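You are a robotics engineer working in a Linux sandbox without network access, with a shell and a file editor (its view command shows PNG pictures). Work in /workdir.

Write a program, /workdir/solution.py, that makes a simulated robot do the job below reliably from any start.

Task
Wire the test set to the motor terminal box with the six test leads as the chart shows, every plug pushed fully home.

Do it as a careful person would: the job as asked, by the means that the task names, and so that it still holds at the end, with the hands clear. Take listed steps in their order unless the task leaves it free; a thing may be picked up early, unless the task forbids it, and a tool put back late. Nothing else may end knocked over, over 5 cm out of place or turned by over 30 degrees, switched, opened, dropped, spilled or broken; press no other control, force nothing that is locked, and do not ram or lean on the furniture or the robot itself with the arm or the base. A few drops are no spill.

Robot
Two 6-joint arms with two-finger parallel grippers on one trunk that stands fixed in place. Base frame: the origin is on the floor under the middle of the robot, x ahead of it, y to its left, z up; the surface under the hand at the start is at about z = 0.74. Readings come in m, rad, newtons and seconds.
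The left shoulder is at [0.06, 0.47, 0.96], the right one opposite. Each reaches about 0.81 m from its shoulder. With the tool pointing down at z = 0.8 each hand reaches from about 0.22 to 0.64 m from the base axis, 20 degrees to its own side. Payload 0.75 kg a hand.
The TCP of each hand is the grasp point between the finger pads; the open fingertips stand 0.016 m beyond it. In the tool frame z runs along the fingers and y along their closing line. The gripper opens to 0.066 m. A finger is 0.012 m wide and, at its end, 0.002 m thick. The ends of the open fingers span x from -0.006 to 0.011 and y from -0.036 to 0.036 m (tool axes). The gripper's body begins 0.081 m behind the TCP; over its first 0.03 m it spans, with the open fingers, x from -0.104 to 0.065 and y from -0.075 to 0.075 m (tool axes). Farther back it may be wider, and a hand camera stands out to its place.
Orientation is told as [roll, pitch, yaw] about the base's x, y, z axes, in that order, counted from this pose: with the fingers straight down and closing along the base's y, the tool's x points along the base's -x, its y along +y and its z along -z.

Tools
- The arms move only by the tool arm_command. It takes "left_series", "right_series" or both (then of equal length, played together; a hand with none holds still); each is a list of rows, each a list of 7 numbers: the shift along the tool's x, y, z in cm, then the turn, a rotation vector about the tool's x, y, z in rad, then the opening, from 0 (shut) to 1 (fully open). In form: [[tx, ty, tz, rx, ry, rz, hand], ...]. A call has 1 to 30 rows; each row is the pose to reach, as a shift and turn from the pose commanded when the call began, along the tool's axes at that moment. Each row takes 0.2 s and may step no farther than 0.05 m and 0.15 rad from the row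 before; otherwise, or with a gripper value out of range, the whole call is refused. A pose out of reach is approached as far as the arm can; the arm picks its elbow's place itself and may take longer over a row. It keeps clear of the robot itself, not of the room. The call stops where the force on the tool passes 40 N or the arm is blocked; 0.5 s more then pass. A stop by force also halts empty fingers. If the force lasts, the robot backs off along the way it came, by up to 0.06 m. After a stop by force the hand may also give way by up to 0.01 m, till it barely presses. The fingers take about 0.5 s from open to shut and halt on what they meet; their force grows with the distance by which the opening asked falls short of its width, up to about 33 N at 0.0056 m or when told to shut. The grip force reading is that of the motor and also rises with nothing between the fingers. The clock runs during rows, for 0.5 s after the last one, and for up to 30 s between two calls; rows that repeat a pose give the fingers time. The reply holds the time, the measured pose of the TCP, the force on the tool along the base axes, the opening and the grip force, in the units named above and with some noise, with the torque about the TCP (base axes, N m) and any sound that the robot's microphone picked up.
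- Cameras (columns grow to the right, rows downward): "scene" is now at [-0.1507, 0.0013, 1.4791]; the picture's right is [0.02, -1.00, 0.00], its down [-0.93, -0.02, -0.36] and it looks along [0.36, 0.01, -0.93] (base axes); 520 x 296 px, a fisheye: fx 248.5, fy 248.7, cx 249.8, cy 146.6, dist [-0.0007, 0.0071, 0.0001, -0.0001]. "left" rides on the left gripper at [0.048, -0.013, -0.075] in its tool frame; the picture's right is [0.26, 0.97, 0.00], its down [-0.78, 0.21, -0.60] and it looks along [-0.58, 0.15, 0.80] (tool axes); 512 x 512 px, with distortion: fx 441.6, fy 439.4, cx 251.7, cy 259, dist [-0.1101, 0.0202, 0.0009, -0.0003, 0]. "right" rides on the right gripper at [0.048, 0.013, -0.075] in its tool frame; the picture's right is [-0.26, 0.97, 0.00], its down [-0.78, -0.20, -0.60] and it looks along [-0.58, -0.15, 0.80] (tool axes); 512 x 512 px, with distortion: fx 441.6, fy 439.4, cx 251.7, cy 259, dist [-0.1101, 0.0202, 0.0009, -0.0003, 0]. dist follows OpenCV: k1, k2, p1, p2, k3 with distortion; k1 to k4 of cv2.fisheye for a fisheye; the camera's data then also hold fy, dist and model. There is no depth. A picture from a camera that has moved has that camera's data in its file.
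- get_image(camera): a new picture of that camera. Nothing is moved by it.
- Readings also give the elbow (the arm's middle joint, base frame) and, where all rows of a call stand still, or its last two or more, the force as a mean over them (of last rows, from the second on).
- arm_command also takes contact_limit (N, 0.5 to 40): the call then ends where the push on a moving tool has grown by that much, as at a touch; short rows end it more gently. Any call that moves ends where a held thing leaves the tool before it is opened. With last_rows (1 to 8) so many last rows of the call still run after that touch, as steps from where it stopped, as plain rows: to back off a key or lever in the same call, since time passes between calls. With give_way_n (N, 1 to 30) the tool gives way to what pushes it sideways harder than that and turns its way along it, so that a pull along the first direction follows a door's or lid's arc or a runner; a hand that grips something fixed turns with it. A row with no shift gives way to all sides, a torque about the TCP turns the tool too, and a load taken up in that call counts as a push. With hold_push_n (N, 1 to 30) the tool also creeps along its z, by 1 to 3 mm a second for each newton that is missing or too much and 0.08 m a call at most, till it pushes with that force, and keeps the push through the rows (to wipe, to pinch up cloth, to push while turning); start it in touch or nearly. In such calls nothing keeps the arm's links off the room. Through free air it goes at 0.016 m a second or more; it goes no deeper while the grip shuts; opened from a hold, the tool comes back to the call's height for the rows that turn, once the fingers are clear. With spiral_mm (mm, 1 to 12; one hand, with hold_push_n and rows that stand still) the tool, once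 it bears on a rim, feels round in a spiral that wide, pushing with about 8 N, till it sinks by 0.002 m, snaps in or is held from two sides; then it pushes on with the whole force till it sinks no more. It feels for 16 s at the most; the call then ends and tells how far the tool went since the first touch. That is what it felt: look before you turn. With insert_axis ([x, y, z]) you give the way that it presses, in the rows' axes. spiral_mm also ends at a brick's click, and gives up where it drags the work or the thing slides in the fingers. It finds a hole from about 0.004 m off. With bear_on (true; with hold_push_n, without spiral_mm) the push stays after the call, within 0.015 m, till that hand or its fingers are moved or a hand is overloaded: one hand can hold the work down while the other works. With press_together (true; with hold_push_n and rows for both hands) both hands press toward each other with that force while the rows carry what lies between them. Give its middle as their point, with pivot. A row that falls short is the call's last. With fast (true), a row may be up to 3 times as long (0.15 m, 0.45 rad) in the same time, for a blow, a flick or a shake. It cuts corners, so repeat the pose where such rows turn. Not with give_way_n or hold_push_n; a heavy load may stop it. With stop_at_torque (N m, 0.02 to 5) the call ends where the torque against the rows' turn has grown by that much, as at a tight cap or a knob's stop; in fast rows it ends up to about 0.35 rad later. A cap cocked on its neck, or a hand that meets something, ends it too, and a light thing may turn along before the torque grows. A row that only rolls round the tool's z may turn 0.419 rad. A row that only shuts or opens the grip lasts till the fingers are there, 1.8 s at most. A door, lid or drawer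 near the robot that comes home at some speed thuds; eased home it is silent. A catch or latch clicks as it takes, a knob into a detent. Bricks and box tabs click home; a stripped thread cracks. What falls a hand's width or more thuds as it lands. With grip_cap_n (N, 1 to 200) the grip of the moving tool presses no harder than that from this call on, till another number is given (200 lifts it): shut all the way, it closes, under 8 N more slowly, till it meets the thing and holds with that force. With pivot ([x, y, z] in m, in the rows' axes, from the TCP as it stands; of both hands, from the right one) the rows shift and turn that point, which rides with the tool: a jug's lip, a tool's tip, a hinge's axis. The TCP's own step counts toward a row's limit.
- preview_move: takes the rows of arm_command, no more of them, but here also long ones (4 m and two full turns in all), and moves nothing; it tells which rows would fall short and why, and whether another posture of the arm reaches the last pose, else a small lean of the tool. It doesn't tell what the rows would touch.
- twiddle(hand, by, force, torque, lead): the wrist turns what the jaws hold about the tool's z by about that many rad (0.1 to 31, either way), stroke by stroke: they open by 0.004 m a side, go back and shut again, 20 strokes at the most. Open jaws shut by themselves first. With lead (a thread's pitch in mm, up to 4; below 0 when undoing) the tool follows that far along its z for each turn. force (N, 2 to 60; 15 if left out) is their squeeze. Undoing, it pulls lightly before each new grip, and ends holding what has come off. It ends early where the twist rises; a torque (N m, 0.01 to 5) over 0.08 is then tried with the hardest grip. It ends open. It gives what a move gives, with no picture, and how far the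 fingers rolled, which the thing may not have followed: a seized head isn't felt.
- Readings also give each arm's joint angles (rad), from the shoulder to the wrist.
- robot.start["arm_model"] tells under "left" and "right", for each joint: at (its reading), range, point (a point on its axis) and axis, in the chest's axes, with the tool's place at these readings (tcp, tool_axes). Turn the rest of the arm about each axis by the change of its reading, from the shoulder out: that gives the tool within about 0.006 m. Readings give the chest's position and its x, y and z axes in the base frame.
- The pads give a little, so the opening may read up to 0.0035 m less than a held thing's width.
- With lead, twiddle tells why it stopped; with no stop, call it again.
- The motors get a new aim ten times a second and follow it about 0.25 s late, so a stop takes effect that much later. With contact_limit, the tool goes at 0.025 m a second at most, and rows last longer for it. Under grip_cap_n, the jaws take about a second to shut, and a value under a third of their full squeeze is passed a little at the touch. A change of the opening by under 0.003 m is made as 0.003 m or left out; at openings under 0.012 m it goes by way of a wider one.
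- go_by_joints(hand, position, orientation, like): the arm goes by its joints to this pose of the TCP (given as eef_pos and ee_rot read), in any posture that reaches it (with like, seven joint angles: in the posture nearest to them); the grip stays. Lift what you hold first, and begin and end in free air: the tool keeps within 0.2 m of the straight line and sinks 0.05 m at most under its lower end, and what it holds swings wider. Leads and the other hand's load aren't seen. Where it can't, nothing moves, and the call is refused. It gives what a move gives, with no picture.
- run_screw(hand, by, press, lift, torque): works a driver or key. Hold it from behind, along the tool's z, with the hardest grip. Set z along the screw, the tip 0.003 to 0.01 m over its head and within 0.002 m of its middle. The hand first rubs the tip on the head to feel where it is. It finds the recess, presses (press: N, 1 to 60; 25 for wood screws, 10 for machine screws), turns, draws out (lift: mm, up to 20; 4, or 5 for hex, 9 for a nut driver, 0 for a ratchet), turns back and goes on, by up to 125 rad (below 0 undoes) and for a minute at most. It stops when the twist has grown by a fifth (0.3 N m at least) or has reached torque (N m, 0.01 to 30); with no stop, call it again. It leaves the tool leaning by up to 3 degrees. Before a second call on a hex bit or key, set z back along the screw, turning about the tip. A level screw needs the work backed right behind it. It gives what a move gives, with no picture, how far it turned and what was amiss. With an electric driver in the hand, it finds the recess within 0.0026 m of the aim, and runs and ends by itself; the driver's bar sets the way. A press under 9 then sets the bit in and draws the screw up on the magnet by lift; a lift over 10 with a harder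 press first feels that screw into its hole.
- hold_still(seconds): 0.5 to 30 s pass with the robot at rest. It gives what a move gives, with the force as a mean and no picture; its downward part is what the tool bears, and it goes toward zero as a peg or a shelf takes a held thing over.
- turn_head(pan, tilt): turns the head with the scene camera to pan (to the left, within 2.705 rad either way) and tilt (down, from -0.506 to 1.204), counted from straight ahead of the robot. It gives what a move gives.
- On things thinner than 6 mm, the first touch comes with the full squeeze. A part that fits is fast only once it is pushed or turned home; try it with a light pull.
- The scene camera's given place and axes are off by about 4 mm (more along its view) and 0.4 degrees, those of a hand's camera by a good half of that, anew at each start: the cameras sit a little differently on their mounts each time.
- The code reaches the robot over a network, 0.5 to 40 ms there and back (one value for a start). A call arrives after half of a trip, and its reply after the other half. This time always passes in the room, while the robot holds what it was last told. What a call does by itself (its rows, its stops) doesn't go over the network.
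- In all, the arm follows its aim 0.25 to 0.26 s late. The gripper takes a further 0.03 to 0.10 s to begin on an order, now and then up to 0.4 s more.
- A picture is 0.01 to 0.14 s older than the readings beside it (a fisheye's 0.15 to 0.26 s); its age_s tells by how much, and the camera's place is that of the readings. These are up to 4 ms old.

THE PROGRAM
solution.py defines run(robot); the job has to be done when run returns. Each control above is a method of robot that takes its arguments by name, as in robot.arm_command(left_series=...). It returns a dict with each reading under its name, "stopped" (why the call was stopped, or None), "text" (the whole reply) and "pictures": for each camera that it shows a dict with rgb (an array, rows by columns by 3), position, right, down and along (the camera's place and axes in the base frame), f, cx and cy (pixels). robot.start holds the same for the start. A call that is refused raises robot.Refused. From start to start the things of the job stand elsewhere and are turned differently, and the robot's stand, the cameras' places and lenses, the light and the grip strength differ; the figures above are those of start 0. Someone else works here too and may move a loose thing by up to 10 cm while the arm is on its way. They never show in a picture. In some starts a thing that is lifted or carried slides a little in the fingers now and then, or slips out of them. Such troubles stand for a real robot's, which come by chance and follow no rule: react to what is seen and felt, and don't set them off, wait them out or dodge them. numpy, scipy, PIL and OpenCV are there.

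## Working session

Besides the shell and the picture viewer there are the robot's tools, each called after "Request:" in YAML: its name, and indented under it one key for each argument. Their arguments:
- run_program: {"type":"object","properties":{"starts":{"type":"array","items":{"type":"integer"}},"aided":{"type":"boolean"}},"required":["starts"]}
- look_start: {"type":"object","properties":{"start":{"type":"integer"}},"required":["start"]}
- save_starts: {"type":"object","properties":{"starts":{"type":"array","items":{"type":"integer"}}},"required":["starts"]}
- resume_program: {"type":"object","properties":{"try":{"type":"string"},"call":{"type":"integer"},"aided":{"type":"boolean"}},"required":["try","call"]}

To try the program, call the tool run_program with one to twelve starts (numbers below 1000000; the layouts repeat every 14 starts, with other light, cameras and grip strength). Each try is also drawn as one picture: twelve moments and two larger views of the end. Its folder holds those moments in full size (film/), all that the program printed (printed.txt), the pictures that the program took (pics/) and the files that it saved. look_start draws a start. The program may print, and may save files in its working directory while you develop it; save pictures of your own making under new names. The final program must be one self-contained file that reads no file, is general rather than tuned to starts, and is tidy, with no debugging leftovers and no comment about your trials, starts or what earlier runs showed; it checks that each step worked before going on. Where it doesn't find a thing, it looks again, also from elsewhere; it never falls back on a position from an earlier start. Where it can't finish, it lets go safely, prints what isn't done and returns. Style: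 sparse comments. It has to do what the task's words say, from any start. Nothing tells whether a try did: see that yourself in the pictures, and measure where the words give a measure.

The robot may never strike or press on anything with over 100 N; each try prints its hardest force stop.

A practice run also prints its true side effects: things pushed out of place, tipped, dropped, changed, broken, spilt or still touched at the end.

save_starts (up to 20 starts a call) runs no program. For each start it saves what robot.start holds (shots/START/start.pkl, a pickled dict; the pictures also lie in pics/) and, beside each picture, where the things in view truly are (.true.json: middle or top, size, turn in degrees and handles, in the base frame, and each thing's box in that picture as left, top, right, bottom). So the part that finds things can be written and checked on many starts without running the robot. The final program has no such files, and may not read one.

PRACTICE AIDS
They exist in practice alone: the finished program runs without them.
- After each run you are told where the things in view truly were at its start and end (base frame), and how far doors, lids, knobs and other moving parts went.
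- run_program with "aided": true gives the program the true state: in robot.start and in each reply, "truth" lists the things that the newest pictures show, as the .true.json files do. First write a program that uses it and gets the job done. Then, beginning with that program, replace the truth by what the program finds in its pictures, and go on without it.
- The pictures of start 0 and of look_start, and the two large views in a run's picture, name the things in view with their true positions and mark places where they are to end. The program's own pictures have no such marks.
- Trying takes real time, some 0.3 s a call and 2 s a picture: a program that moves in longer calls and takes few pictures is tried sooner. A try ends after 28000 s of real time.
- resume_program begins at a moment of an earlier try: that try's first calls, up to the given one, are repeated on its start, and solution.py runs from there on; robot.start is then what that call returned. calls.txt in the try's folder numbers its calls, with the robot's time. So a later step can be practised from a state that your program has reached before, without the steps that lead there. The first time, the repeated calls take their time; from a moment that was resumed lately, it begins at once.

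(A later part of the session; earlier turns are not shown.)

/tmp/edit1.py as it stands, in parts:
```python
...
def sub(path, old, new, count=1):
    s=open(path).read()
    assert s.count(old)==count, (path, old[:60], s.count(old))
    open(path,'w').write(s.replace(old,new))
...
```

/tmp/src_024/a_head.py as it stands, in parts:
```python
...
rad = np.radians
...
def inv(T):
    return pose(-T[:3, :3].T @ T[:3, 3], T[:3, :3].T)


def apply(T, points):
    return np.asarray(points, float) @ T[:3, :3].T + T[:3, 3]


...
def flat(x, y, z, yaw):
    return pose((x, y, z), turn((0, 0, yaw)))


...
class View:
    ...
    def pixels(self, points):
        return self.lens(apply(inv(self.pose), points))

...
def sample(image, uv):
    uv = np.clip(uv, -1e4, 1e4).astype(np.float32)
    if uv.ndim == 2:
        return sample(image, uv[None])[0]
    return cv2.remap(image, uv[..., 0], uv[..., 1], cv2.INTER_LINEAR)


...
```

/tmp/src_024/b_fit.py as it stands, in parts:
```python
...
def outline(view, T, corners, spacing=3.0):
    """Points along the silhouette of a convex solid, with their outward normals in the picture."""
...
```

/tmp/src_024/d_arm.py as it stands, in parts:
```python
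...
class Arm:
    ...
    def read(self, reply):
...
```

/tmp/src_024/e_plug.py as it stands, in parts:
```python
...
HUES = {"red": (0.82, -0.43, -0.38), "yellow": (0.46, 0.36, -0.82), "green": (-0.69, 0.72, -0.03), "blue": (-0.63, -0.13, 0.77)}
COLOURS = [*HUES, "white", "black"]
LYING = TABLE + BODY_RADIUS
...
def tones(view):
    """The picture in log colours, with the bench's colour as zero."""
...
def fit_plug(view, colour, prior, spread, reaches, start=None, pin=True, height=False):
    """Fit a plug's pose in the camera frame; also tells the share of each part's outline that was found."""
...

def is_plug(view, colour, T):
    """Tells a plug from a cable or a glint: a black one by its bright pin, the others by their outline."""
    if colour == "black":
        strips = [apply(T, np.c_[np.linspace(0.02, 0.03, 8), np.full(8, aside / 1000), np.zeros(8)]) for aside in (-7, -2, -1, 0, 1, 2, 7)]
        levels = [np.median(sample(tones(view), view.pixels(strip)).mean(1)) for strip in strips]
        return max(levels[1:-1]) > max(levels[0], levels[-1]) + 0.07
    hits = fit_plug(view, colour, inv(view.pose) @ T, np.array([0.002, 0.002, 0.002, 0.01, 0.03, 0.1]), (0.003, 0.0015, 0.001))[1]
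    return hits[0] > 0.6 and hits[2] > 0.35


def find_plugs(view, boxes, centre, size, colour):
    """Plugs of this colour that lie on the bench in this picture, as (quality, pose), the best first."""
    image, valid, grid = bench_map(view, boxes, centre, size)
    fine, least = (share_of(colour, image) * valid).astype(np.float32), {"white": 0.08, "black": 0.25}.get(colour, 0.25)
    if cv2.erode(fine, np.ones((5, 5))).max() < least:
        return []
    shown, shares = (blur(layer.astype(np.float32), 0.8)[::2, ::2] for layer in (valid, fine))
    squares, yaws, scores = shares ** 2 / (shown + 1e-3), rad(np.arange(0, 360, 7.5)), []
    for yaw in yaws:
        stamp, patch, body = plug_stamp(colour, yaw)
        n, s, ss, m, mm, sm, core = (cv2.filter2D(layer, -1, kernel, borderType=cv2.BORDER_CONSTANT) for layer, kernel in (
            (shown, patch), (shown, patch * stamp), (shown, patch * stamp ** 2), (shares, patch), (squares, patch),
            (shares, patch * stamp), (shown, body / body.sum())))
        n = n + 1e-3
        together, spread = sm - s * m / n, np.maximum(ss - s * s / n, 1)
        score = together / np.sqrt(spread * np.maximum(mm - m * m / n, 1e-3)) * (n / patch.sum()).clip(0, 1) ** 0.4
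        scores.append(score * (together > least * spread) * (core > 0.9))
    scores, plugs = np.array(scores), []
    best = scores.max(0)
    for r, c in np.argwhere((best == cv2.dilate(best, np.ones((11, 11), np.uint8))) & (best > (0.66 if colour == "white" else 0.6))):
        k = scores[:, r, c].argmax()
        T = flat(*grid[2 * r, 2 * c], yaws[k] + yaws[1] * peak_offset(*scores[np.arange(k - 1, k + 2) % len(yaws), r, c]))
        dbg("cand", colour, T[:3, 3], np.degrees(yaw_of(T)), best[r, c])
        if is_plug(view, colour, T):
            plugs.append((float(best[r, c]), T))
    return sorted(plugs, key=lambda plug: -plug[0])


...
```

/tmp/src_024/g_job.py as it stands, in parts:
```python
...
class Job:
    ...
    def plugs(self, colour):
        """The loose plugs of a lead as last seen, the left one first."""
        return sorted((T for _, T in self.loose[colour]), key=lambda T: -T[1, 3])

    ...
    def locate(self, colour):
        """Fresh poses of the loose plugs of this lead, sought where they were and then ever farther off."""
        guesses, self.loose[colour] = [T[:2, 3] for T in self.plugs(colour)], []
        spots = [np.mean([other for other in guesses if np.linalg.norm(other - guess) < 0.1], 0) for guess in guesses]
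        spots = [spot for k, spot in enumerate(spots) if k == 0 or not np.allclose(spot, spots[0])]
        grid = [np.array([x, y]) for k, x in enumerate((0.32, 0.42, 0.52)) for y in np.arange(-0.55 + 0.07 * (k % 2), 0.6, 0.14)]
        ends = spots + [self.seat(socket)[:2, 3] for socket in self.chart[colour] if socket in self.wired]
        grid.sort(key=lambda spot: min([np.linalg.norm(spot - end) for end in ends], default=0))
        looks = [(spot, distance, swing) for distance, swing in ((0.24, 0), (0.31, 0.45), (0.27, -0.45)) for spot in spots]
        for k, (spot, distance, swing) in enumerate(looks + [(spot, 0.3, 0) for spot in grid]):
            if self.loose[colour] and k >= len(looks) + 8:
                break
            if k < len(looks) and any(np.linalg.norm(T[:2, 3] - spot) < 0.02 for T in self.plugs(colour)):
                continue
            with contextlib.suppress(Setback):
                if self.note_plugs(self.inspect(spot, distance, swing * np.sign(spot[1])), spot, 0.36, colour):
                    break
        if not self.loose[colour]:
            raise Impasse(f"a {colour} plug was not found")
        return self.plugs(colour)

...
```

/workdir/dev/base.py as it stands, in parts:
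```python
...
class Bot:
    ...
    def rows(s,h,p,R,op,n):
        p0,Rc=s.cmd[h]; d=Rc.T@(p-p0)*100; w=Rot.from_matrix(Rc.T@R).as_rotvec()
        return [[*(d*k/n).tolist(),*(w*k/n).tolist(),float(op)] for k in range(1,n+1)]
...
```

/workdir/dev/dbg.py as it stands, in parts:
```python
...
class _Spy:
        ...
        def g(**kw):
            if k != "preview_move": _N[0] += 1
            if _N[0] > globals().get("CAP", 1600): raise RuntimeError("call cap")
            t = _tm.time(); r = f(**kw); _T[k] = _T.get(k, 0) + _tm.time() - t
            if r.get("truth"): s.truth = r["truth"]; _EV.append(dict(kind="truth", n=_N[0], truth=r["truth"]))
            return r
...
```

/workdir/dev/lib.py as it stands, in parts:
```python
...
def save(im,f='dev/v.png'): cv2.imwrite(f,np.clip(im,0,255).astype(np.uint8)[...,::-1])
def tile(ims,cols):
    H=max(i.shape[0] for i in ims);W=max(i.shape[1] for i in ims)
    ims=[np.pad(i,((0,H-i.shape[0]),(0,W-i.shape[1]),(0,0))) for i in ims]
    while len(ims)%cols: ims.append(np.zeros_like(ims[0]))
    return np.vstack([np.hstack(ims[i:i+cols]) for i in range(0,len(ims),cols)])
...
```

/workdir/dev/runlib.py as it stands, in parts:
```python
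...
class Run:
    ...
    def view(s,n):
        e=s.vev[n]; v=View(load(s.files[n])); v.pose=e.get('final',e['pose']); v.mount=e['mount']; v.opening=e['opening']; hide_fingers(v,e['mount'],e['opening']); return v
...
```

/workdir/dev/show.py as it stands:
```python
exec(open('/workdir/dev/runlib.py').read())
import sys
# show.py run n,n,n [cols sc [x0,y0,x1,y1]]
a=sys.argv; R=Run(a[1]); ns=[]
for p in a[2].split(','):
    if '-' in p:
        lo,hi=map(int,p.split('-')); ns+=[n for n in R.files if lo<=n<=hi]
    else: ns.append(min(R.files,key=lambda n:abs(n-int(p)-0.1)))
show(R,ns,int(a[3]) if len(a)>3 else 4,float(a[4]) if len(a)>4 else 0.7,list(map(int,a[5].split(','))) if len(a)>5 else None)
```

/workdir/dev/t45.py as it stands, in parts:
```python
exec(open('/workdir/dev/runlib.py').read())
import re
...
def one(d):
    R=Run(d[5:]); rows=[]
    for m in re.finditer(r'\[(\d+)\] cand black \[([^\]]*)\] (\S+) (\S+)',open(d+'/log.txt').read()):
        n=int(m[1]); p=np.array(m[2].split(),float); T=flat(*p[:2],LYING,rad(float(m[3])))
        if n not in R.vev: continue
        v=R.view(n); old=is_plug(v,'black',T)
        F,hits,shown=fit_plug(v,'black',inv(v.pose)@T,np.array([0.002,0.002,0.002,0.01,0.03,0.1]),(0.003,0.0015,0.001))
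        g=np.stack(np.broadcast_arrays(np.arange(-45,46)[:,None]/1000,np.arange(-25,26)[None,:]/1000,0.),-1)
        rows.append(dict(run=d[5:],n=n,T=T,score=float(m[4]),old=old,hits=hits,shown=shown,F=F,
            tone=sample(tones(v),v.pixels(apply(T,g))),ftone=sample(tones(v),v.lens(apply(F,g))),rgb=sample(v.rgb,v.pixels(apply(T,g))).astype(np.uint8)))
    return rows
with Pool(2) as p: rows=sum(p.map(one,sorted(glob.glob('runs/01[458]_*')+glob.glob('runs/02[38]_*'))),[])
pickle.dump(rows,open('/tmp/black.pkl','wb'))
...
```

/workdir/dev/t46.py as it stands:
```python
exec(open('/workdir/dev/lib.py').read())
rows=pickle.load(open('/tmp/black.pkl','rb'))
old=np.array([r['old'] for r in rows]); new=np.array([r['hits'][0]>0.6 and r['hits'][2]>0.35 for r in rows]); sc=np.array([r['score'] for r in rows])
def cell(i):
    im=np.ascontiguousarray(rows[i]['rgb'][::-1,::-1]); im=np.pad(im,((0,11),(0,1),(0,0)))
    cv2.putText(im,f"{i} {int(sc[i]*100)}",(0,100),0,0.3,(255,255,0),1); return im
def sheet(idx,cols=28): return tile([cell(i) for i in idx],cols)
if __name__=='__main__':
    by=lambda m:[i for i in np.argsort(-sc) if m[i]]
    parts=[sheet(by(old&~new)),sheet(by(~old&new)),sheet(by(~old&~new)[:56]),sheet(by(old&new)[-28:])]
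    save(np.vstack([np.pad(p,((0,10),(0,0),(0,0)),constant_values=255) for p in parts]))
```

View /workdir/dev/v.png

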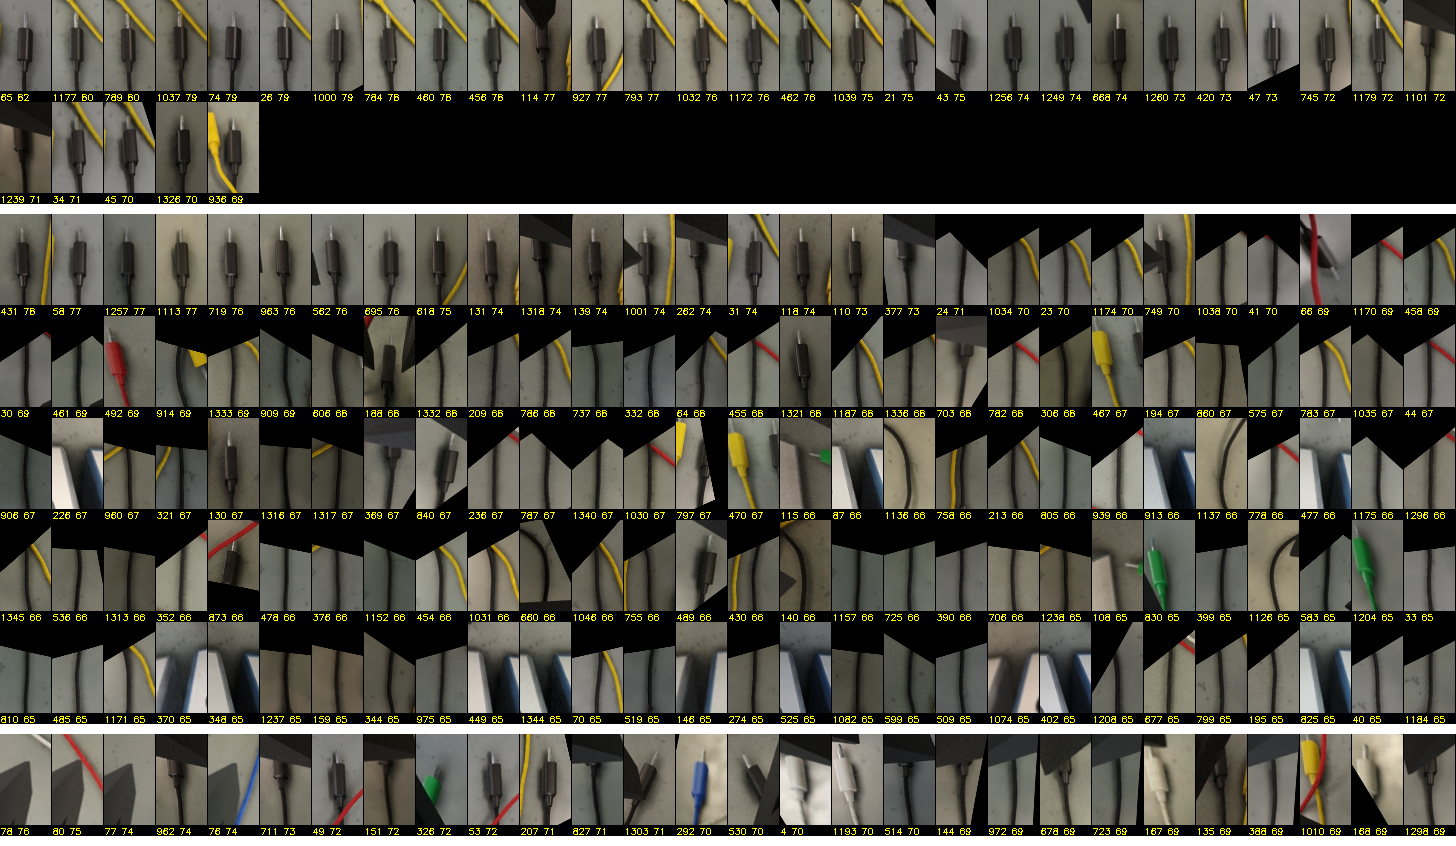

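```bash
cd /workdir && sed -i 's/            tone=sample(tones(v)/            free=sample(v.free,v.pixels(apply(T,g))),tone=sample(tones(v)/' dev/t45.py && python dev/t45.py && cat > dev/t47.py <<'E'
__name__='x'
exec(open('/workdir/dev/t46.py').read())
def feats(r):
    t=r['tone']; g=t.mean(2); ch=np.linalg.norm(t-g[...,None],axis=2)
    strip=lambda im,a,b:np.median(im[45+a:45+b+1],0)
    body,front=strip(g,-11,11),strip(g,20,30)
    bench=max(body[25-16:25-8].max(),body[25+9:25+17].max())
    wide=min(body[25+s-4:25+s+5].max() for s in (-2,-1,0,1,2))
    end=front[25-2:25+3].mean()-wide
    chroma=strip(ch,-11,11)[25-4:25+5].max()
    pin=max(front[k]-max(front[k-4:k].min(),front[k+1:k+5].min()) for k in range(22,29))
    seen=r['free'][45+20:45+31,23:28].mean()
    return bench-wide,end,chroma,pin,seen,r['score']
Fe=np.array([feats(r) for r in rows])
neg=[1147,116,1149,638,632,633,628,119,1145,109,1151,137,953,806,630,292,1193,168,436,526,236,797,939,887,338,1204,132,677,854,1189,143,700,768,1021,487,566,154,101,1053,517,78,80,77,76,326,24,1034,23,1174,4,1038,41,972,723,167,1170,1010,458,30,554,461]
amb=[1318,262,377,703,369,962,711,151,827,514,144,678,135,388,1298,114,1101,1239,954,1306,363,66]
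pos=[i for i in range(len(rows)) if i not in neg+amb and (old[i] or new[i] and sc[i]>0.71)]+[431,58,1257,1113,719,963,562,695,618,131,139,1001,31,118,110,749,188,1321,130,840,873,489,49,53,207,1303,530]
P=np.zeros(len(rows),bool); P[pos]=1; N=~P; N[amb]=0
S=Fe[:,4]>0.6
q=[0,1,3,10,50,90,97,99,100]
print('pos',np.percentile(Fe[P&S],q,axis=0).T.round(2),(P&~S).sum(),sep='\n')
print('neg',np.percentile(Fe[N&S],q,axis=0).T.round(2),(N&~S).sum(),sep='\n')
ok=S&(Fe[:,0]>0.4)&(Fe[:,1]>0.2)&(Fe[:,2]<0.2)&((Fe[:,3]>0.1)|(sc>0.77))
by=lambda m:[i for i in np.argsort(-sc) if m[i]]
print('tp',(ok&P).sum(),'fn',(~ok&P).sum(),'fp',(ok&N).sum(),'| old fn',(~old&P).sum(),'fp',(old&N).sum())
for i in by(P&~ok)[:12]+by(ok&N)[:12]: print(i,P[i],Fe[i].round(2))
parts=[sheet(by(P&~ok)[:56]),sheet(by(ok&~P)[:84])]
save(np.vstack([np.pad(p,((0,10),(0,0),(0,0)),constant_values=255) for p in parts]))
E
python dev/t47.py
```

```text
1348 both 354 old only 97 outline only 69 neither 828
pos
[[ 0.12  0.31  0.41  0.54  0.81  0.98  1.02  1.05  1.12]
 [ 0.07  0.25  0.34  0.52  0.82  1.02  1.12  1.17  1.22]
 [ 0.02  0.03  0.03  0.04  0.05  0.08  0.09  0.09  0.16]
 [-0.03 -0.02  0.08  0.23  0.46  0.66  0.79  0.85  0.97]
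 [ 0.87  1.    1.    1.    1.    1.    1.    1.    1.  ]
 [ 0.6   0.61  0.65  0.71  0.78  0.83  0.86  0.87  0.89]]
0
neg
[[ 0.05  0.11  0.17  0.24  0.57  1.34  1.45  1.54  1.61]
 [-0.92 -0.3  -0.06  0.1   0.43  0.93  1.07  1.16  1.3 ]
 [ 0.01  0.02  0.02  0.03  0.08  0.17  0.92  0.96  1.39]
 [-0.09 -0.02 -0.01 -0.    0.01  0.05  0.14  0.24  0.61]
 [ 0.67  0.79  0.96  1.    1.    1.    1.    1.    1.  ]
 [ 0.6   0.6   0.6   0.61  0.63  0.66  0.69  0.72  0.76]]
402
tp 468 fn 32 fp 6 | old fn 64 fp 15
65 True [0.19 0.27 0.07 0.25 1.   0.82]
469 True [0.32 0.31 0.06 0.24 1.   0.81]
802 True [0.31 0.39 0.07 0.24 1.   0.81]
69 True [0.32 0.28 0.06 0.08 1.   0.81]
789 True [0.34 0.11 0.08 0.38 1.   0.8 ]
800 True [0.37 0.4  0.07 0.29 1.   0.8 ]
1037 True [0.43 0.14 0.09 0.54 1.   0.8 ]
74 True [0.12 0.25 0.06 0.21 1.   0.79]
466 True [0.35 0.32 0.06 0.3  1.   0.79]
26 True [0.25 0.07 0.07 0.28 1.   0.79]
1000 True [0.34 0.41 0.08 0.52 1.   0.79]
460 True [0.31 0.23 0.07 0.31 1.   0.79]
670 False [0.95 0.79 0.04 0.61 1.   0.68]
636 False [0.43 0.31 0.06 0.5  1.   0.65]
631 False [1.01 1.03 0.07 0.18 1.   0.65]
692 False [0.43 0.32 0.08 0.25 1.   0.62]
658 False [0.45 0.36 0.06 0.47 1.   0.62]
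137 False [0.53 0.22 0.06 0.14 1.   0.61]
```

View /workdir/dev/v.png

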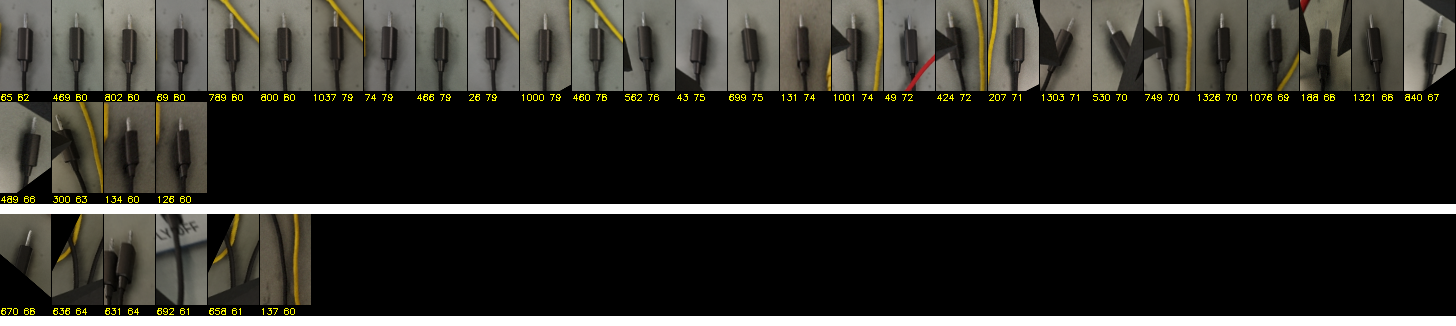

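```bash
cd /workdir && cat > dev/t48.py <<'E'
__name__='x'
src=open('/workdir/dev/t47.py').read().split("S=Fe[:,4]>0.6")[0]
exec(src)
P[[670,631]]=1; N[[670,631]]=0
def test(r,a,b,c,d):
    t=r['tone']; g=t.mean(2)
    body,front=(np.median(g[45+lo:45+hi+1,25-16:25+17],0) for lo,hi in ((-11,11),(20,30)))
    pin=ndi.white_tophat(front,7)[13:20].max()
    wide=ndi.grey_opening(-body,9)[12:21].max()+body.max()
    core=np.median(t[34:57,23:28].reshape(-1,3),0)
    return pin,wide,np.ptp(core),r['free'][45+25,25]
G=np.array([test(r,0,0,0,0) for r in rows]); S=(G[:,3]>0.5)&(G[:,2]<0.3)
print((P&~S).sum())
res=[]
for hi in (0.75,0.77,0.79):
  for pin in (0.06,0.08,0.1,0.12,0.15):
    for mid in (0.67,0.69,0.71):
      for w in (0.5,0.6,0.7):
        ok=S&((sc>hi)|(G[:,0]>pin)&((sc>mid)|(G[:,1]>w)))
        res.append(((~ok&P).sum()+2*(ok&N).sum(),(~ok&P).sum(),(ok&N).sum(),hi,pin,mid,w))
for r in sorted(res)[:8]: print(*r)
ok=S&((sc>0.77)|(G[:,0]>0.1)&((sc>0.69)|(G[:,1]>0.6)))
by=lambda m:[i for i in np.argsort(-sc) if m[i]]
print('fn',(~ok&P).sum(),'fp',(ok&N).sum())
for i in by(P&~ok)+by(ok&~P): print(i,P[i],G[i].round(2),round(sc[i],2))
save(np.vstack([np.pad(p,((0,10),(0,0),(0,0)),constant_values=255) for p in [sheet(by(P&~ok)[:28]),sheet(by(ok&~P)[:28])]]))
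E
python dev/t48.py
```

```text
0
18 12 3 0.77 0.08 0.69 0.6
18 12 3 0.77 0.08 0.71 0.6
18 14 2 0.75 0.15 0.69 0.6
18 14 2 0.75 0.15 0.71 0.6
18 18 0 0.77 0.15 0.69 0.6
18 18 0 0.77 0.15 0.71 0.6
19 13 3 0.75 0.15 0.69 0.5
19 13 3 0.75 0.15 0.71 0.5
fn 16 fp 2
562 True [0.   0.79 0.04 1.  ] 0.76
43 True [0.09 0.72 0.07 1.  ] 0.76
699 True [0.   0.73 0.05 1.  ] 0.75
131 True [0.03 0.61 0.03 1.  ] 0.75
1001 True [0.09 0.51 0.1  1.  ] 0.74
49 True [0.1  0.85 0.04 1.  ] 0.73
424 True [0.   0.72 0.05 1.  ] 0.72
1303 True [0.   0.98 0.04 1.  ] 0.71
530 True [0.   1.01 0.04 1.  ] 0.71
749 True [0.   0.66 0.04 1.  ] 0.7
188 True [0.08 1.07 0.03 1.  ] 0.69
1321 True [0.   0.95 0.02 1.  ] 0.68
840 True [0.   1.12 0.02 1.  ] 0.67
489 True [0.   1.02 0.07 1.  ] 0.66
300 True [0.05 0.78 0.04 1.  ] 0.64
142 True [0.57 0.54 0.04 1.  ] 0.63
1010 False [0.12 0.61 0.08 1.  ] 0.7
73 False [0.14 0.72 0.01 1.  ] 0.65
```

View /workdir/dev/v.png

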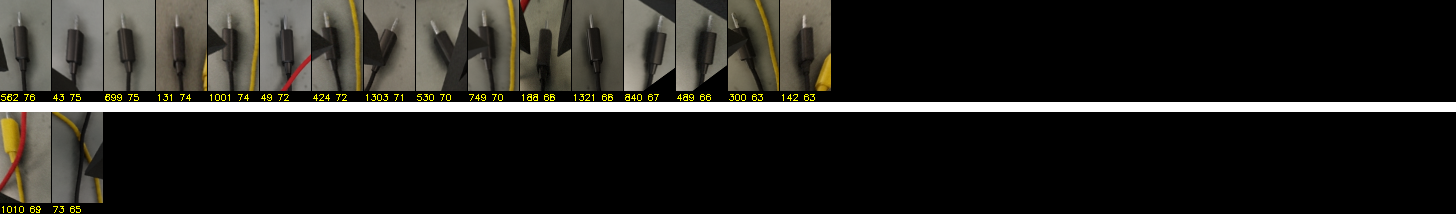

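```bash
cd /workdir && cat > dev/t49.py <<'E'
__name__='x'
exec(open('/workdir/dev/t47.py').read().split("S=Fe[:,4]>0.6")[0])
P[[670,631]]=1; N[[670,631]]=0
def test(r,k):
    t=r['tone']; g=t.mean(2)
    tail,body,front=(np.median(g[45+lo:45+hi+1,25-16:25+17],0) for lo,hi in ((-40,-30),(-11,11),(20,30)))
    pin=ndi.white_tophat(front,7)[16-k:17+k].max()
    wide=ndi.grey_opening(-body,9)[12:21].max()+body.max()
    cable=ndi.black_tophat(tail,11)[10:23].max()
    core=np.median(t[34:57,23:28].reshape(-1,3),0)
    return pin,wide,np.ptp(core),r['free'][45+25,25],cable
res=[]
for k in (3,4,5):
 G=np.array([test(r,k) for r in rows]); S=(G[:,3]>0.5)&(G[:,2]<0.3)
 for hi in (0.70,0.72,0.74):
  for pin in (0.1,0.15,0.2):
      for w in (0.5,0.6,0.7):
        ok=S&((sc>hi)&(G[:,4]>0.4)|(G[:,0]>pin)&((sc>hi)|(G[:,1]>w)))
        res.append(((~ok&P).sum()+2*(ok&N).sum(),(~ok&P).sum(),(ok&N).sum(),k,hi,pin,w))
for r in sorted(res)[:14]: print(*r)
E
python dev/t49.py
```

```text
10 8 1 3 0.7 0.15 0.6
10 10 0 3 0.72 0.15 0.6
11 7 2 3 0.7 0.15 0.5
11 9 1 3 0.72 0.15 0.5
12 8 2 4 0.7 0.15 0.6
12 10 1 3 0.7 0.15 0.7
12 10 1 4 0.7 0.15 0.7
12 10 1 4 0.72 0.15 0.6
12 10 1 5 0.7 0.15 0.7
13 7 3 4 0.7 0.15 0.5
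13 9 2 3 0.72 0.1 0.6
13 9 2 4 0.72 0.15 0.5
13 9 2 5 0.7 0.1 0.7
13 11 1 3 0.74 0.15 0.5
```

```bash
cd /workdir && python - <<'E'
exec(open('/tmp/edit1.py').read())
s=open('src/e_plug.py').read()
a=s.index('def is_plug('); b=s.index('def find_plugs(')
s=s[:a]+'''def is_black_plug(view, T, match):
    """Tells a black plug from a cable or a shadow by its bright pin, wide body and thin tail."""
    ahead, aside = np.mgrid[-40:31, -16:17] / 1000
    uv = view.pixels(apply(T, np.dstack([ahead, aside, 0 * ahead])))
    tail, body, front = (np.median(sample(tones(view), uv[rows]), 0) for rows in (np.s_[:11], np.s_[29:52], np.s_[60:]))
    pin = ndi.white_tophat(front.mean(1), 7)[13:20].max() > 0.13
    wide = body.mean(1).max() - ndi.grey_closing(body.mean(1), 9)[12:21].min() > 0.6
    cable = ndi.black_tophat(tail.mean(1), 11)[10:23].max() > 0.4
    grey = np.ptp(np.median(body[14:19], 0)) < 0.3
    return grey and sample(view.free, uv)[65, 16] > 0.5 and (pin and wide or match > 0.71 and (pin or cable))


def is_plug(view, colour, T, match):
    if colour == "black":
        return is_black_plug(view, T, match)
    hits = fit_plug(view, colour, inv(view.pose) @ T, np.array([0.002, 0.002, 0.002, 0.01, 0.03, 0.1]), (0.003, 0.0015, 0.001))[1]
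    return hits[0] > 0.6 and hits[2] > 0.35


'''+s[b:]
s=s.replace("if is_plug(view, colour, T):","if is_plug(view, colour, T, best[r, c]):")
open('src/e_plug.py','w').write(s)
E
cat > dev/t50.py <<'E'
exec(open('/workdir/dev/runlib.py').read())
import re
from multiprocessing import Pool
cv2.setNumThreads(1)
def dbg(*a): pass
def one(d):
    R=Run(d[5:]); rows=[]
    for m in re.finditer(r'\[(\d+)\] cand (\w+) \[([^\]]*)\] (\S+) (\S+)',open(d+'/log.txt').read()):
        n=int(m[1]); p=np.array(m[3].split(),float); T=flat(*p[:2],LYING,rad(float(m[4])))
        if n not in R.vev: continue
        v=R.view(n); c=m[2]
        hits=fit_plug(v,c,inv(v.pose)@T,np.array([0.002,0.002,0.002,0.01,0.03,0.1]),(0.003,0.0015,0.001))[1]
        g=np.stack(np.broadcast_arrays(np.arange(-45,46)[:,None]/1000,np.arange(-25,26)[None,:]/1000,0.),-1)
        rows.append(dict(run=d[5:],n=n,T=T,c=c,score=float(m[5]),ok=is_plug(v,c,T,float(m[5])),hits=hits,rgb=sample(v.rgb,v.pixels(apply(T,g))).astype(np.uint8)))
    return rows
with Pool(2) as p: rows=sum(p.map(one,sorted(glob.glob('runs/018_*')+glob.glob('runs/02[38]_*'))),[])
pickle.dump(rows,open('/tmp/all.pkl','wb'))
def cell(r):
    im=np.ascontiguousarray(r['rgb'][::-1,::-1]); im=np.pad(im,((0,11),(0,1),(0,0)))
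    cv2.putText(im,f"{int(r['score']*100)} {int(r['hits'][0]*9.9)} {int(r['hits'][2]*9.9)}",(0,100),0,0.33,(255,255,0),1); return im
parts=[]
for c in COLOURS:
    rs=sorted([r for r in rows if r['c']==c],key=lambda r:-r['score'])
    bad=[r for r in rs if not r['ok']]; good=[r for r in rs if r['ok']]
    print(c,len(good),len(bad),'rejected >0.8:',sum(r['score']>0.8 for r in bad))
    parts.append(tile([cell(r) for r in bad[:18]+good[-10:]],28))
save(np.vstack(parts))
E
python dev/t50.py; sed -n 262,277p src/g_job.py; sed -n 1806,1819p runs/028_start203/log.txt | grep -v "track\|mv " | cut -c1-150
```

```text
red 263 10 rejected >0.8: 2
yellow 393 78 rejected >0.8: 8
green 452 41 rejected >0.8: 5
blue 398 108 rejected >0.8: 1
white 439 150 rejected >0.8: 18
black 286 510 rejected >0.8: 0
        """The least roll about the pin with which this arm serves a socket, or None."""
        choices = [(0, 0.9), (8, 0.9), (16, 0.9), (16, 0.7), (22, 0.7)] + ([] if strict else [(22, 0.5), (30, 0.5), (-10, 0.5)])
        for roll, elbow in choices:
            rolled = nudge([0, 0, 0, -rad(roll) * arm.side, 0, 0]) @ grip
            if all(self.usable(arm, self.seat(socket, depth) @ rolled, 0.013, 0.001, elbow, socket) for depth in (0.018, -0.035)):
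                return -rad(roll) * arm.side
        return None

    def can_take(self, arm, plug, grip, spare=0.0):
        tool = level(plug) @ grip
        return self.usable(arm, tool, elbow=0.62 + spare) and self.usable(arm, backed(tool, 0.04), elbow=0.5)

    def grips(self, colour, leans):
        """Leans and places along the body to take a plug by; after a miss, others come first."""
        misses = self.misses[colour]
        places = np.roll([0, -0.007, 0.003], -(misses // 2))
[898] == home 11
[900] cand black [ 0.518  -0.094   0.7464] 168.9 0.6692
[900] cand black [ 0.522  -0.134   0.7464] 164.9 0.6266
[900] cand black [0.53   0.104  0.7464] -116.6 0.603
[900] plugs black []
[902] cand black [ 0.326  -0.09    0.7464] 142.9 0.6297
[902] cand black [0.516  0.058  0.7464] 178.7 0.6188
[902] cand black [ 0.52   -0.1     0.7464] 165.4 0.6289
[902] plugs black [([520.0, -100.0], 165, 0.63)]
[902] !! setback the black plug is out of reach
```

View /workdir/dev/v.png

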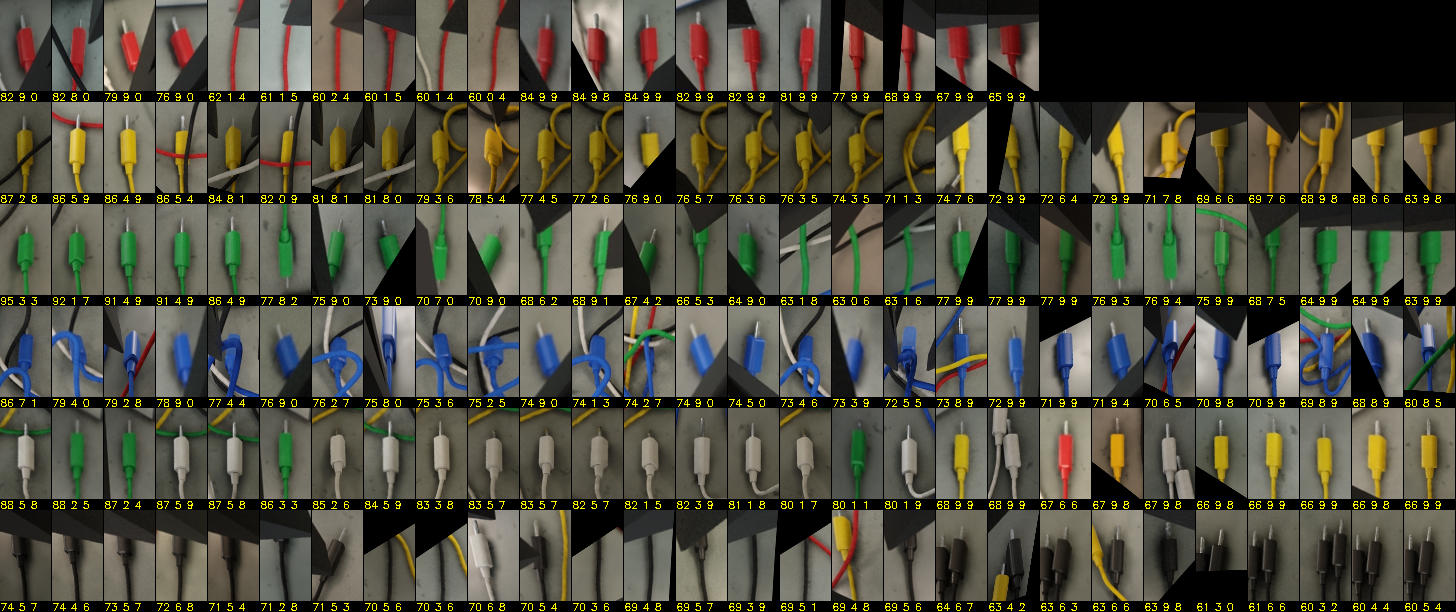

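```bash
cd /workdir && python - <<'E'
exec(open('/tmp/edit1.py').read())
s=open('src/e_plug.py').read()
a=s.index('def is_black_plug('); b=s.index('def find_plugs(')
s=s[:a]+'''def is_plug(view, colour, T, match):
    """Tells a plug from a cable, a shadow or a glint: a black one by its pin, body and tail, the others by their outline."""
    ahead, aside = np.mgrid[-40:31, -16:17] / 1000
    uv = view.pixels(apply(T, np.dstack([ahead, aside, 0 * ahead])))
    tail, body, front = (np.median(sample(tones(view), uv[rows]), 0) for rows in (np.s_[:11], np.s_[29:52], np.s_[60:]))
    if colour not in HUES and np.ptp(np.median(body[14:19], 0)) > 0.35:
        return False
    if colour == "black":
        pin = ndi.white_tophat(front.mean(1), 7)[13:20].max() > 0.13
        wide = body.mean(1).max() - ndi.grey_closing(body.mean(1), 9)[12:21].min() > 0.6
        cable = ndi.black_tophat(tail.mean(1), 11)[10:23].max() > 0.4
        return sample(view.free, uv)[65, 16] > 0.5 and (pin and wide or match > 0.71 and (pin or cable))
    hits = fit_plug(view, colour, inv(view.pose) @ T, np.array([0.002, 0.002, 0.002, 0.01, 0.03, 0.1]), (0.003, 0.0015, 0.001))[1]
    return hits[0] > 0.6 and hits[2] > 0.35 or match > 0.81


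'''+s[b:]
open('src/e_plug.py','w').write(s)
sub('src/g_job.py','''        guesses, self.loose[colour] = [T[:2, 3] for T in self.plugs(colour)], []
''','''        guesses, last_seen, self.loose[colour] = [T[:2, 3] for T in self.plugs(colour)], self.loose[colour], []
''')
sub('src/g_job.py','''        if not self.loose[colour]:
            raise Impasse''','''        if not self.loose[colour]:
            self.loose[colour] = last_seen
            raise Impasse''')
E
sed -i "s/hits=hits,rgb=/hits=hits,ch=np.ptp(np.median(sample(tones(v),v.pixels(apply(T,g)))[34:57,23:28].reshape(-1,3),0)),rgb=/" dev/t50.py && cat >> dev/t50.py <<'E'
w=[r for r in rows if r['c']=='white']; print(np.histogram([r['ch'] for r in w],[0,.05,.1,.15,.2,.25,.3,.35,.4,.5,.7,1,3]))
w=sorted([r for r in w if r['ok']],key=lambda r:r['score'])
parts.append(tile([cell(r) for r in w[:28]],28)); parts.append(tile([cell(r) for r in sorted(w,key=lambda r:r['hits'][0])[:28]],28))
save(np.vstack(parts))
E
python dev/t50.py
```

```text
red 265 8 rejected >0.8: 0
yellow 401 70 rejected >0.8: 0
green 457 36 rejected >0.8: 0
blue 399 107 rejected >0.8: 0
white 430 159 rejected >0.8: 6
black 286 510 rejected >0.8: 0
(array([450,  67,   1,   0,   0,   0,   0,   0,   0,   0,   2,  69]), array([0.  , 0.05, 0.1 , 0.15, 0.2 , 0.25, 0.3 , 0.35, 0.4 , 0.5 , 0.7 , 1.  , 3.  ]))
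```

View /workdir/dev/v.png

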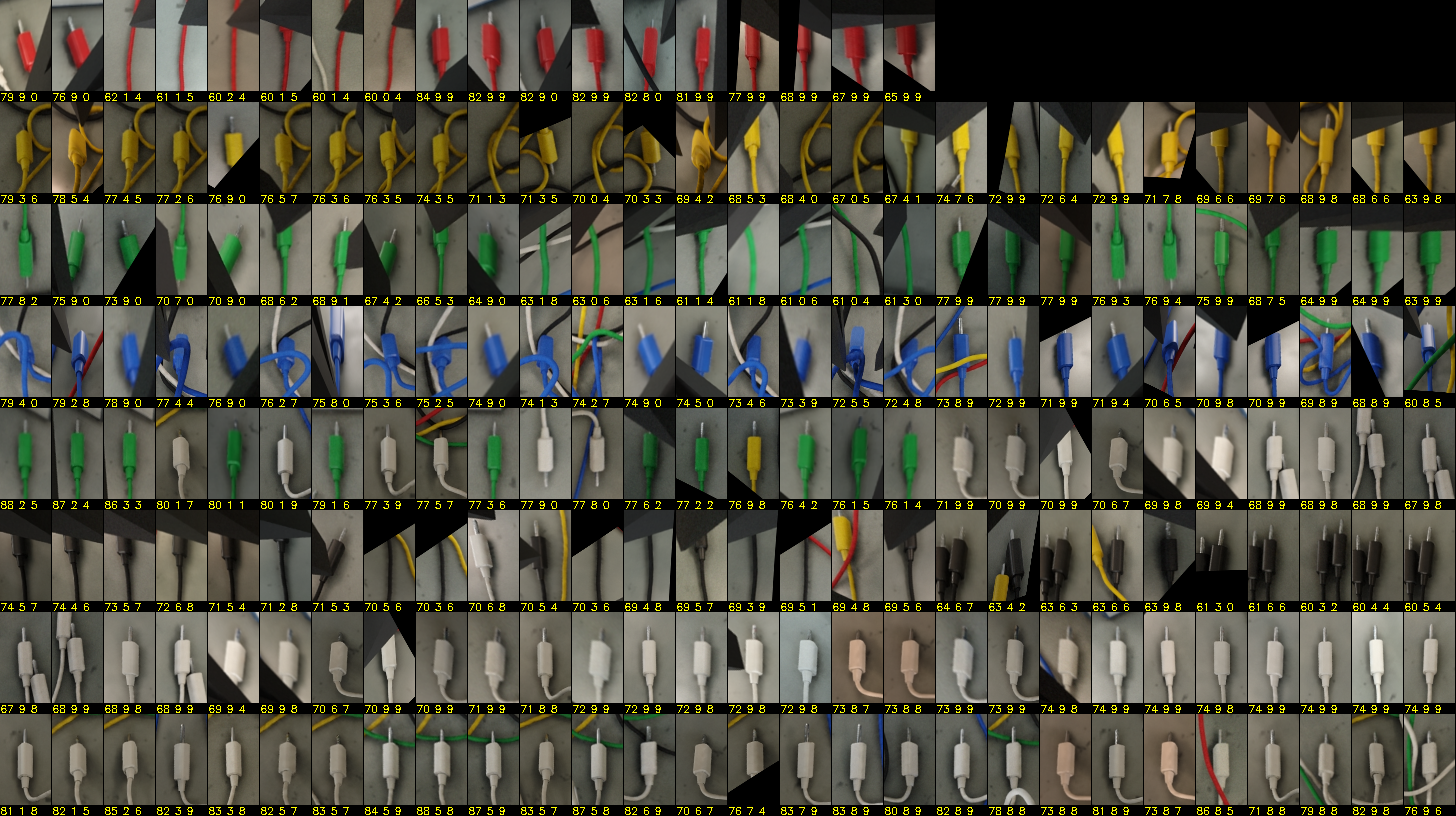

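```bash
cd /workdir && for d in runs/018_* runs/023_* runs/028_*; do echo -n "${d##*start}:$(grep -c '== chart' $d/log.txt)/$(grep -c '\] learn' $d/log.txt) "; done; echo; sed -n 40,63p runs/028_start203/log.txt | grep -v "track\|mv " | cut -c1-220; cat src/c_read.py
```

```text
44:3/2 45:3/2 46:3/3 47:3/4 48:3/3 49:3/2 50:3/2 51:2/5 52:3/3 53:1/2 54:1/3 56:3/2 55:3/4 57:3/2 58:1/3 60:3/3 61:3/3 62:3/3 63:3/2 64:1/2 65:1/3 66:3/2 67:1/2 69:3/3 103:3/3 203:3/2 208:2/6 221:2/4 225:3/2 228:3/2 231:1/2 232:2/2 234:3/4 244:3/2 245:1/2 255:3/2 
[20] panels [ 0.538   0.077   0.0262  0.537  -0.1909  0.0262] [ 0.5387  0.0885  0.0034  0.5364 -0.1817  0.0058] [[0], [0, 1], [0], [1], [0, 1], [1]] [ 0.   1.2 -0.8 -0.   0.9 -0.7  0.1 -0.1  0.4  0.1 -0.3  0.5 -0.3 -0.2 
[22] rows 0.5388
[22] match (np.float64(2.8980655670166016), (0, 1, 2, 5, 4, 3)) 0 [0.9692 0.9734 0.9555 0.     0.     0.    ]
[22] == chart None
[24] rows 0.5455
[24] match (np.float64(2.8980655670166016), (0, 1, 2, 5, 4, 3)) 0 [0.9692 0.9734 0.9555 0.     0.     0.    ]
[24] == chart None
[26] rows 0.5095
[26] match (np.float64(5.81501168012619), (0, 1, 2, 3, 4, 5)) 0.1887 [0.9793 0.9734 0.9627 0.9643 0.9675 0.9679]
[26] match (np.float64(5.881735980510712), (1, 0, 3, 2, 5, 4)) 0.3712 [0.9822 0.9892 0.9909 0.9727 0.9695 0.9772]
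[26] == chart {'red': [(0, 0), (1, 1)], 'yellow': [(0, 1), (1, 0)], 'blue': [(0, 2), (1, 3)], 'green': [(0, 3), (1, 2)], 'white': [(0, 4), (1, 5)], 'black': [(0, 5), (1, 4)]}
# ---------------------------------------------------------------- the chart

ROW_STEP, LABEL_ASIDE, LETTER_HEIGHT = 0.0375, 0.1414, 0.0245
CHART_LEAN, CHART_HEIGHT = rad(30), 0.217


def chart_grid(cell, pad=0.0):
    return on_face(np.arange(-0.195 - pad, 0.195 + pad, cell)[None, :], np.arange(-0.118 - pad, 0.12 + pad, cell)[:, None])


def chart_model(cell):
    """Six rows, each a bar between two labels."""
    grid = chart_grid(cell)
    aside, off = np.abs(grid[..., 1]), np.abs(grid[..., 2] % ROW_STEP - ROW_STEP / 2)
    model = np.ones(aside.shape, np.float32)
    model[(aside < 0.05) & (off < 0.013) | (aside < 0.106) & (off < 0.004)] = 0.4
    model[(np.abs(aside - LABEL_ASIDE) < 0.016) & (off < 0.011)] = 0.6
    return blur(model, 0.003 / cell)


def spot_chart(scene):
    """The chart's rough pose from the head camera, or None."""
    cell, best = 0.005, (0.45, None)
    grid, model, grey = chart_grid(cell), chart_model(cell), scene.rgb.min(2)
    along = np.arange(-0.9, 0.9, cell)
    strip = on_face(along[None, :], -grid[:, :1, 2])
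    for yaw, x in itertools.product(rad(np.arange(-21, 21.1, 3)), np.arange(0.6, 1.0, 0.005)):
        T = flat(x, 0, TABLE + CHART_HEIGHT, yaw) @ nudge([0, 0, 0, 0, CHART_LEAN, 0])
        score = correlate(sample(grey, scene.pixels(apply(T, strip))), model)[0]
        if score.max() > best[0]:
            best = score.max(), T @ pose((0, -grid[0, 0, 1] - along[score.argmax()], 0))
    dbg("chart", best[0], best[1] is not None and best[1][:3, 3])
    return best[1]


def label_shapes(panel):
    """The lettering over each socket, cut out and brought to the size that it has on the chart, at 1 mm a cell."""
    corner, shapes = face_grid(panel.CELL)[0, 0], []
    for socket in SOCKETS:
        (left, top), (right, bottom) = (((corner - socket - on_face(*at))[1:] / panel.CELL).round().astype(int)
                                        for at in ((-0.019, -0.040), (0.019, -0.012)))
        field = panel.print[top:bottom, left:right]
        ink = 1 - (field - field.min()) / (np.percentile(field, 80) - field.min())
        blots, count = ndi.label(ink > 0.5)
        letters = [k + 1 for k, (rows, _) in enumerate(ndi.find_objects(blots)) if rows.stop - rows.start > 0.009 / panel.CELL]
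        rows, columns = ndi.find_objects(np.isin(blots, letters or range(count + 1)).astype(int))[0]
        shape = np.pad(ink.clip(0, 1)[rows, columns], ((1, 1), (12, 12)))
        scale = 1000 * LETTER_HEIGHT / (rows.stop - rows.start)
        shapes.append([blur(cv2.resize(1 - shape, None, fx=scale * wide, fy=scale * high, interpolation=cv2.INTER_AREA), 0.6)
                       for wide in (0.9, 0.95, 1, 1.05, 1.1) for high in (0.94, 1, 1.06)])
    return shapes


def read_rows(view, chart, shapes):
    """The rows' colours, and how like each label [row, column] is to each socket's [panel, socket]; 0 where hidden."""
    grey, model, best = view.rgb.min(2), chart_model(0.002), (0, None)
    for roll in rad(np.arange(-8, 8.1, 1)):
        T = chart @ nudge([0, 0, 0, roll, 0, 0])
        uv = view.pixels(apply(T, chart_grid(0.002, 0.08)))
        shown, picture = sample(view.free, uv) > 0.99, sample(grey, uv)
        c, r, score = peak(correlate(np.where(shown, picture, np.percentile(picture[shown], 70) if shown.any() else 0).astype(np.float32), model))
        if score > best[0]:
            best = score, T @ pose(on_face(c * 0.002 - 0.08, r * 0.002 - 0.08))
    dbg("rows", best[0])
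    if best[0] < 0.4:
        return None

    def patch(image, right, row, wide, high):
        grid = on_face(right + np.arange(-wide, wide, 0.001)[None, :], (row - 2.5) * ROW_STEP + np.arange(-high, high, 0.001)[:, None])
        return sample(image, view.pixels(apply(best[1], grid)))

    logs = np.log(view.rgb + 10)
    paper = np.percentile(patch(logs, 0, 2.5, 0.1, 0.1).reshape(-1, 3), 80, axis=0)
    bars = np.array([np.median(patch(logs, 0, row, 0.048, 0.012).reshape(-1, 3), 0) - paper for row in range(6)])
    chroma = bars - bars.mean(1, keepdims=True)
    plain = -np.linalg.norm(chroma, axis=1)
    likes = np.c_[chroma @ np.array(list(HUES.values())).T, plain + 0.3 * bars.mean(1), plain - 0.3 * bars.mean(1)]
    colours = [COLOURS[k] for k in linear_sum_assignment(-likes)[1]]
    scores = np.zeros((6, 2, 2, 6))
    for row, column in itertools.product(range(6), range(2)):
        right = (2 * column - 1) * LABEL_ASIDE
        if patch(view.free, right, row, 0.03, 0.014).min() > 0.99:
            label = patch(grey, right, row, 0.048, 0.023)
            scores[row, column] = [[max(correlate(label, shape).max() for shape in sizes) for sizes in panel] for panel in shapes]
    return colours, scores


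def match_sockets(colours, scores):
    """Each lead's two sockets as (panel, place), or None if the labels read so far leave a doubt."""
    chart = {colour: [] for colour in colours}
    columns = max(((0, 1), (1, 0)), key=lambda order: sum(scores[:, column, panel].max(1).sum() for panel, column in enumerate(order)))
    for panel, column in enumerate(columns):
        table = scores[:, column, panel]
        totals = sorted((table[range(6), order].sum(), order) for order in itertools.permutations(range(6)))
        dbg("match", totals[-1], totals[-1][0] - totals[-2][0], table[range(6), totals[-1][1]])
        if table[range(6), totals[-1][1]].min() < 0.6 or totals[-1][0] - totals[-2][0] < 0.08:
            return None
        for colour, place in zip(colours, totals[-1][1]):
            chart[colour].append((panel, place))
    return chart
```

```bash
cd /workdir && grep "\] learn" runs/028_start208/log.txt runs/018_start51/log.txt | cut -c1-140; grep -h "\] box\|\] chart\|\] mount" runs/02[38]_*/log.txt | awk '{k=$2; v=(k=="mount")?$4:$3; if(!(k in m)||v<m[k])m[k]=v} END{for(k in m)print k,"min",m[k]}'; grep -h "\] rows" runs/02[38]_*/log.txt | awk '{print $3}' | sort -n | head -8 | tr '\n' ' '; python dev/show.py 028_start208 $(grep "\] learn" runs/028_start208/log.txt | sed 's/\[\([0-9]*\)\].*/\1/' | paste -sd,) 6 0.45
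```

```text
runs/028_start208/log.txt:[6] learn [1.  1.  1.  1.  0.  0.7 1.  0.9 1.  0. ] 0.06851 0.9305
runs/028_start208/log.txt:[8] learn [1. 1. 1. 1. 0. 1. 1. 1. 1. 0.] 0.06434 0.9768
runs/028_start208/log.txt:[10] learn [1.  1.  1.  1.  0.  0.  0.9 0.9 1.  0. ] 0.0693 0.8618
runs/028_start208/log.txt:[12] learn [1. 1. 1. 1. 0. 1. 1. 1. 1. 1.] 0.08113 1
runs/028_start208/log.txt:[20] learn [1. 1. 1. 1. 1. 1. 1. 1. 0. 1.] 0.1129 0.9944
runs/028_start208/log.txt:[22] learn [1. 1. 1. 1. 1. 1. 1. 1. 1. 1.] 0.1225 1
runs/018_start51/log.txt:[6] learn [1.  1.  1.  1.  0.  0.6 1.  0.9 1.  0. ] 0.08274 0.9171
runs/018_start51/log.txt:[8] learn [1.  1.  1.  1.  0.  1.  1.  0.9 1.  0. ] 0.1354 0.9586
runs/018_start51/log.txt:[10] learn [1.  1.  1.  1.  0.  0.  0.9 0.8 1.  0. ] 0.1195 0.8402
runs/018_start51/log.txt:[12] learn [1. 1. 1. 1. 0. 1. 1. 1. 1. 1.] 0.1102 1
runs/018_start51/log.txt:[20] learn [1.  1.  1.  1.  1.  1.  1.  1.  0.8 0.9] 0.09036 0.9981
box min 0.6546
chart min 0.5524
mount min 0.8328
0.4765 0.4779 0.4806 0.4834 0.484 0.4876 0.5032 0.5061 
```

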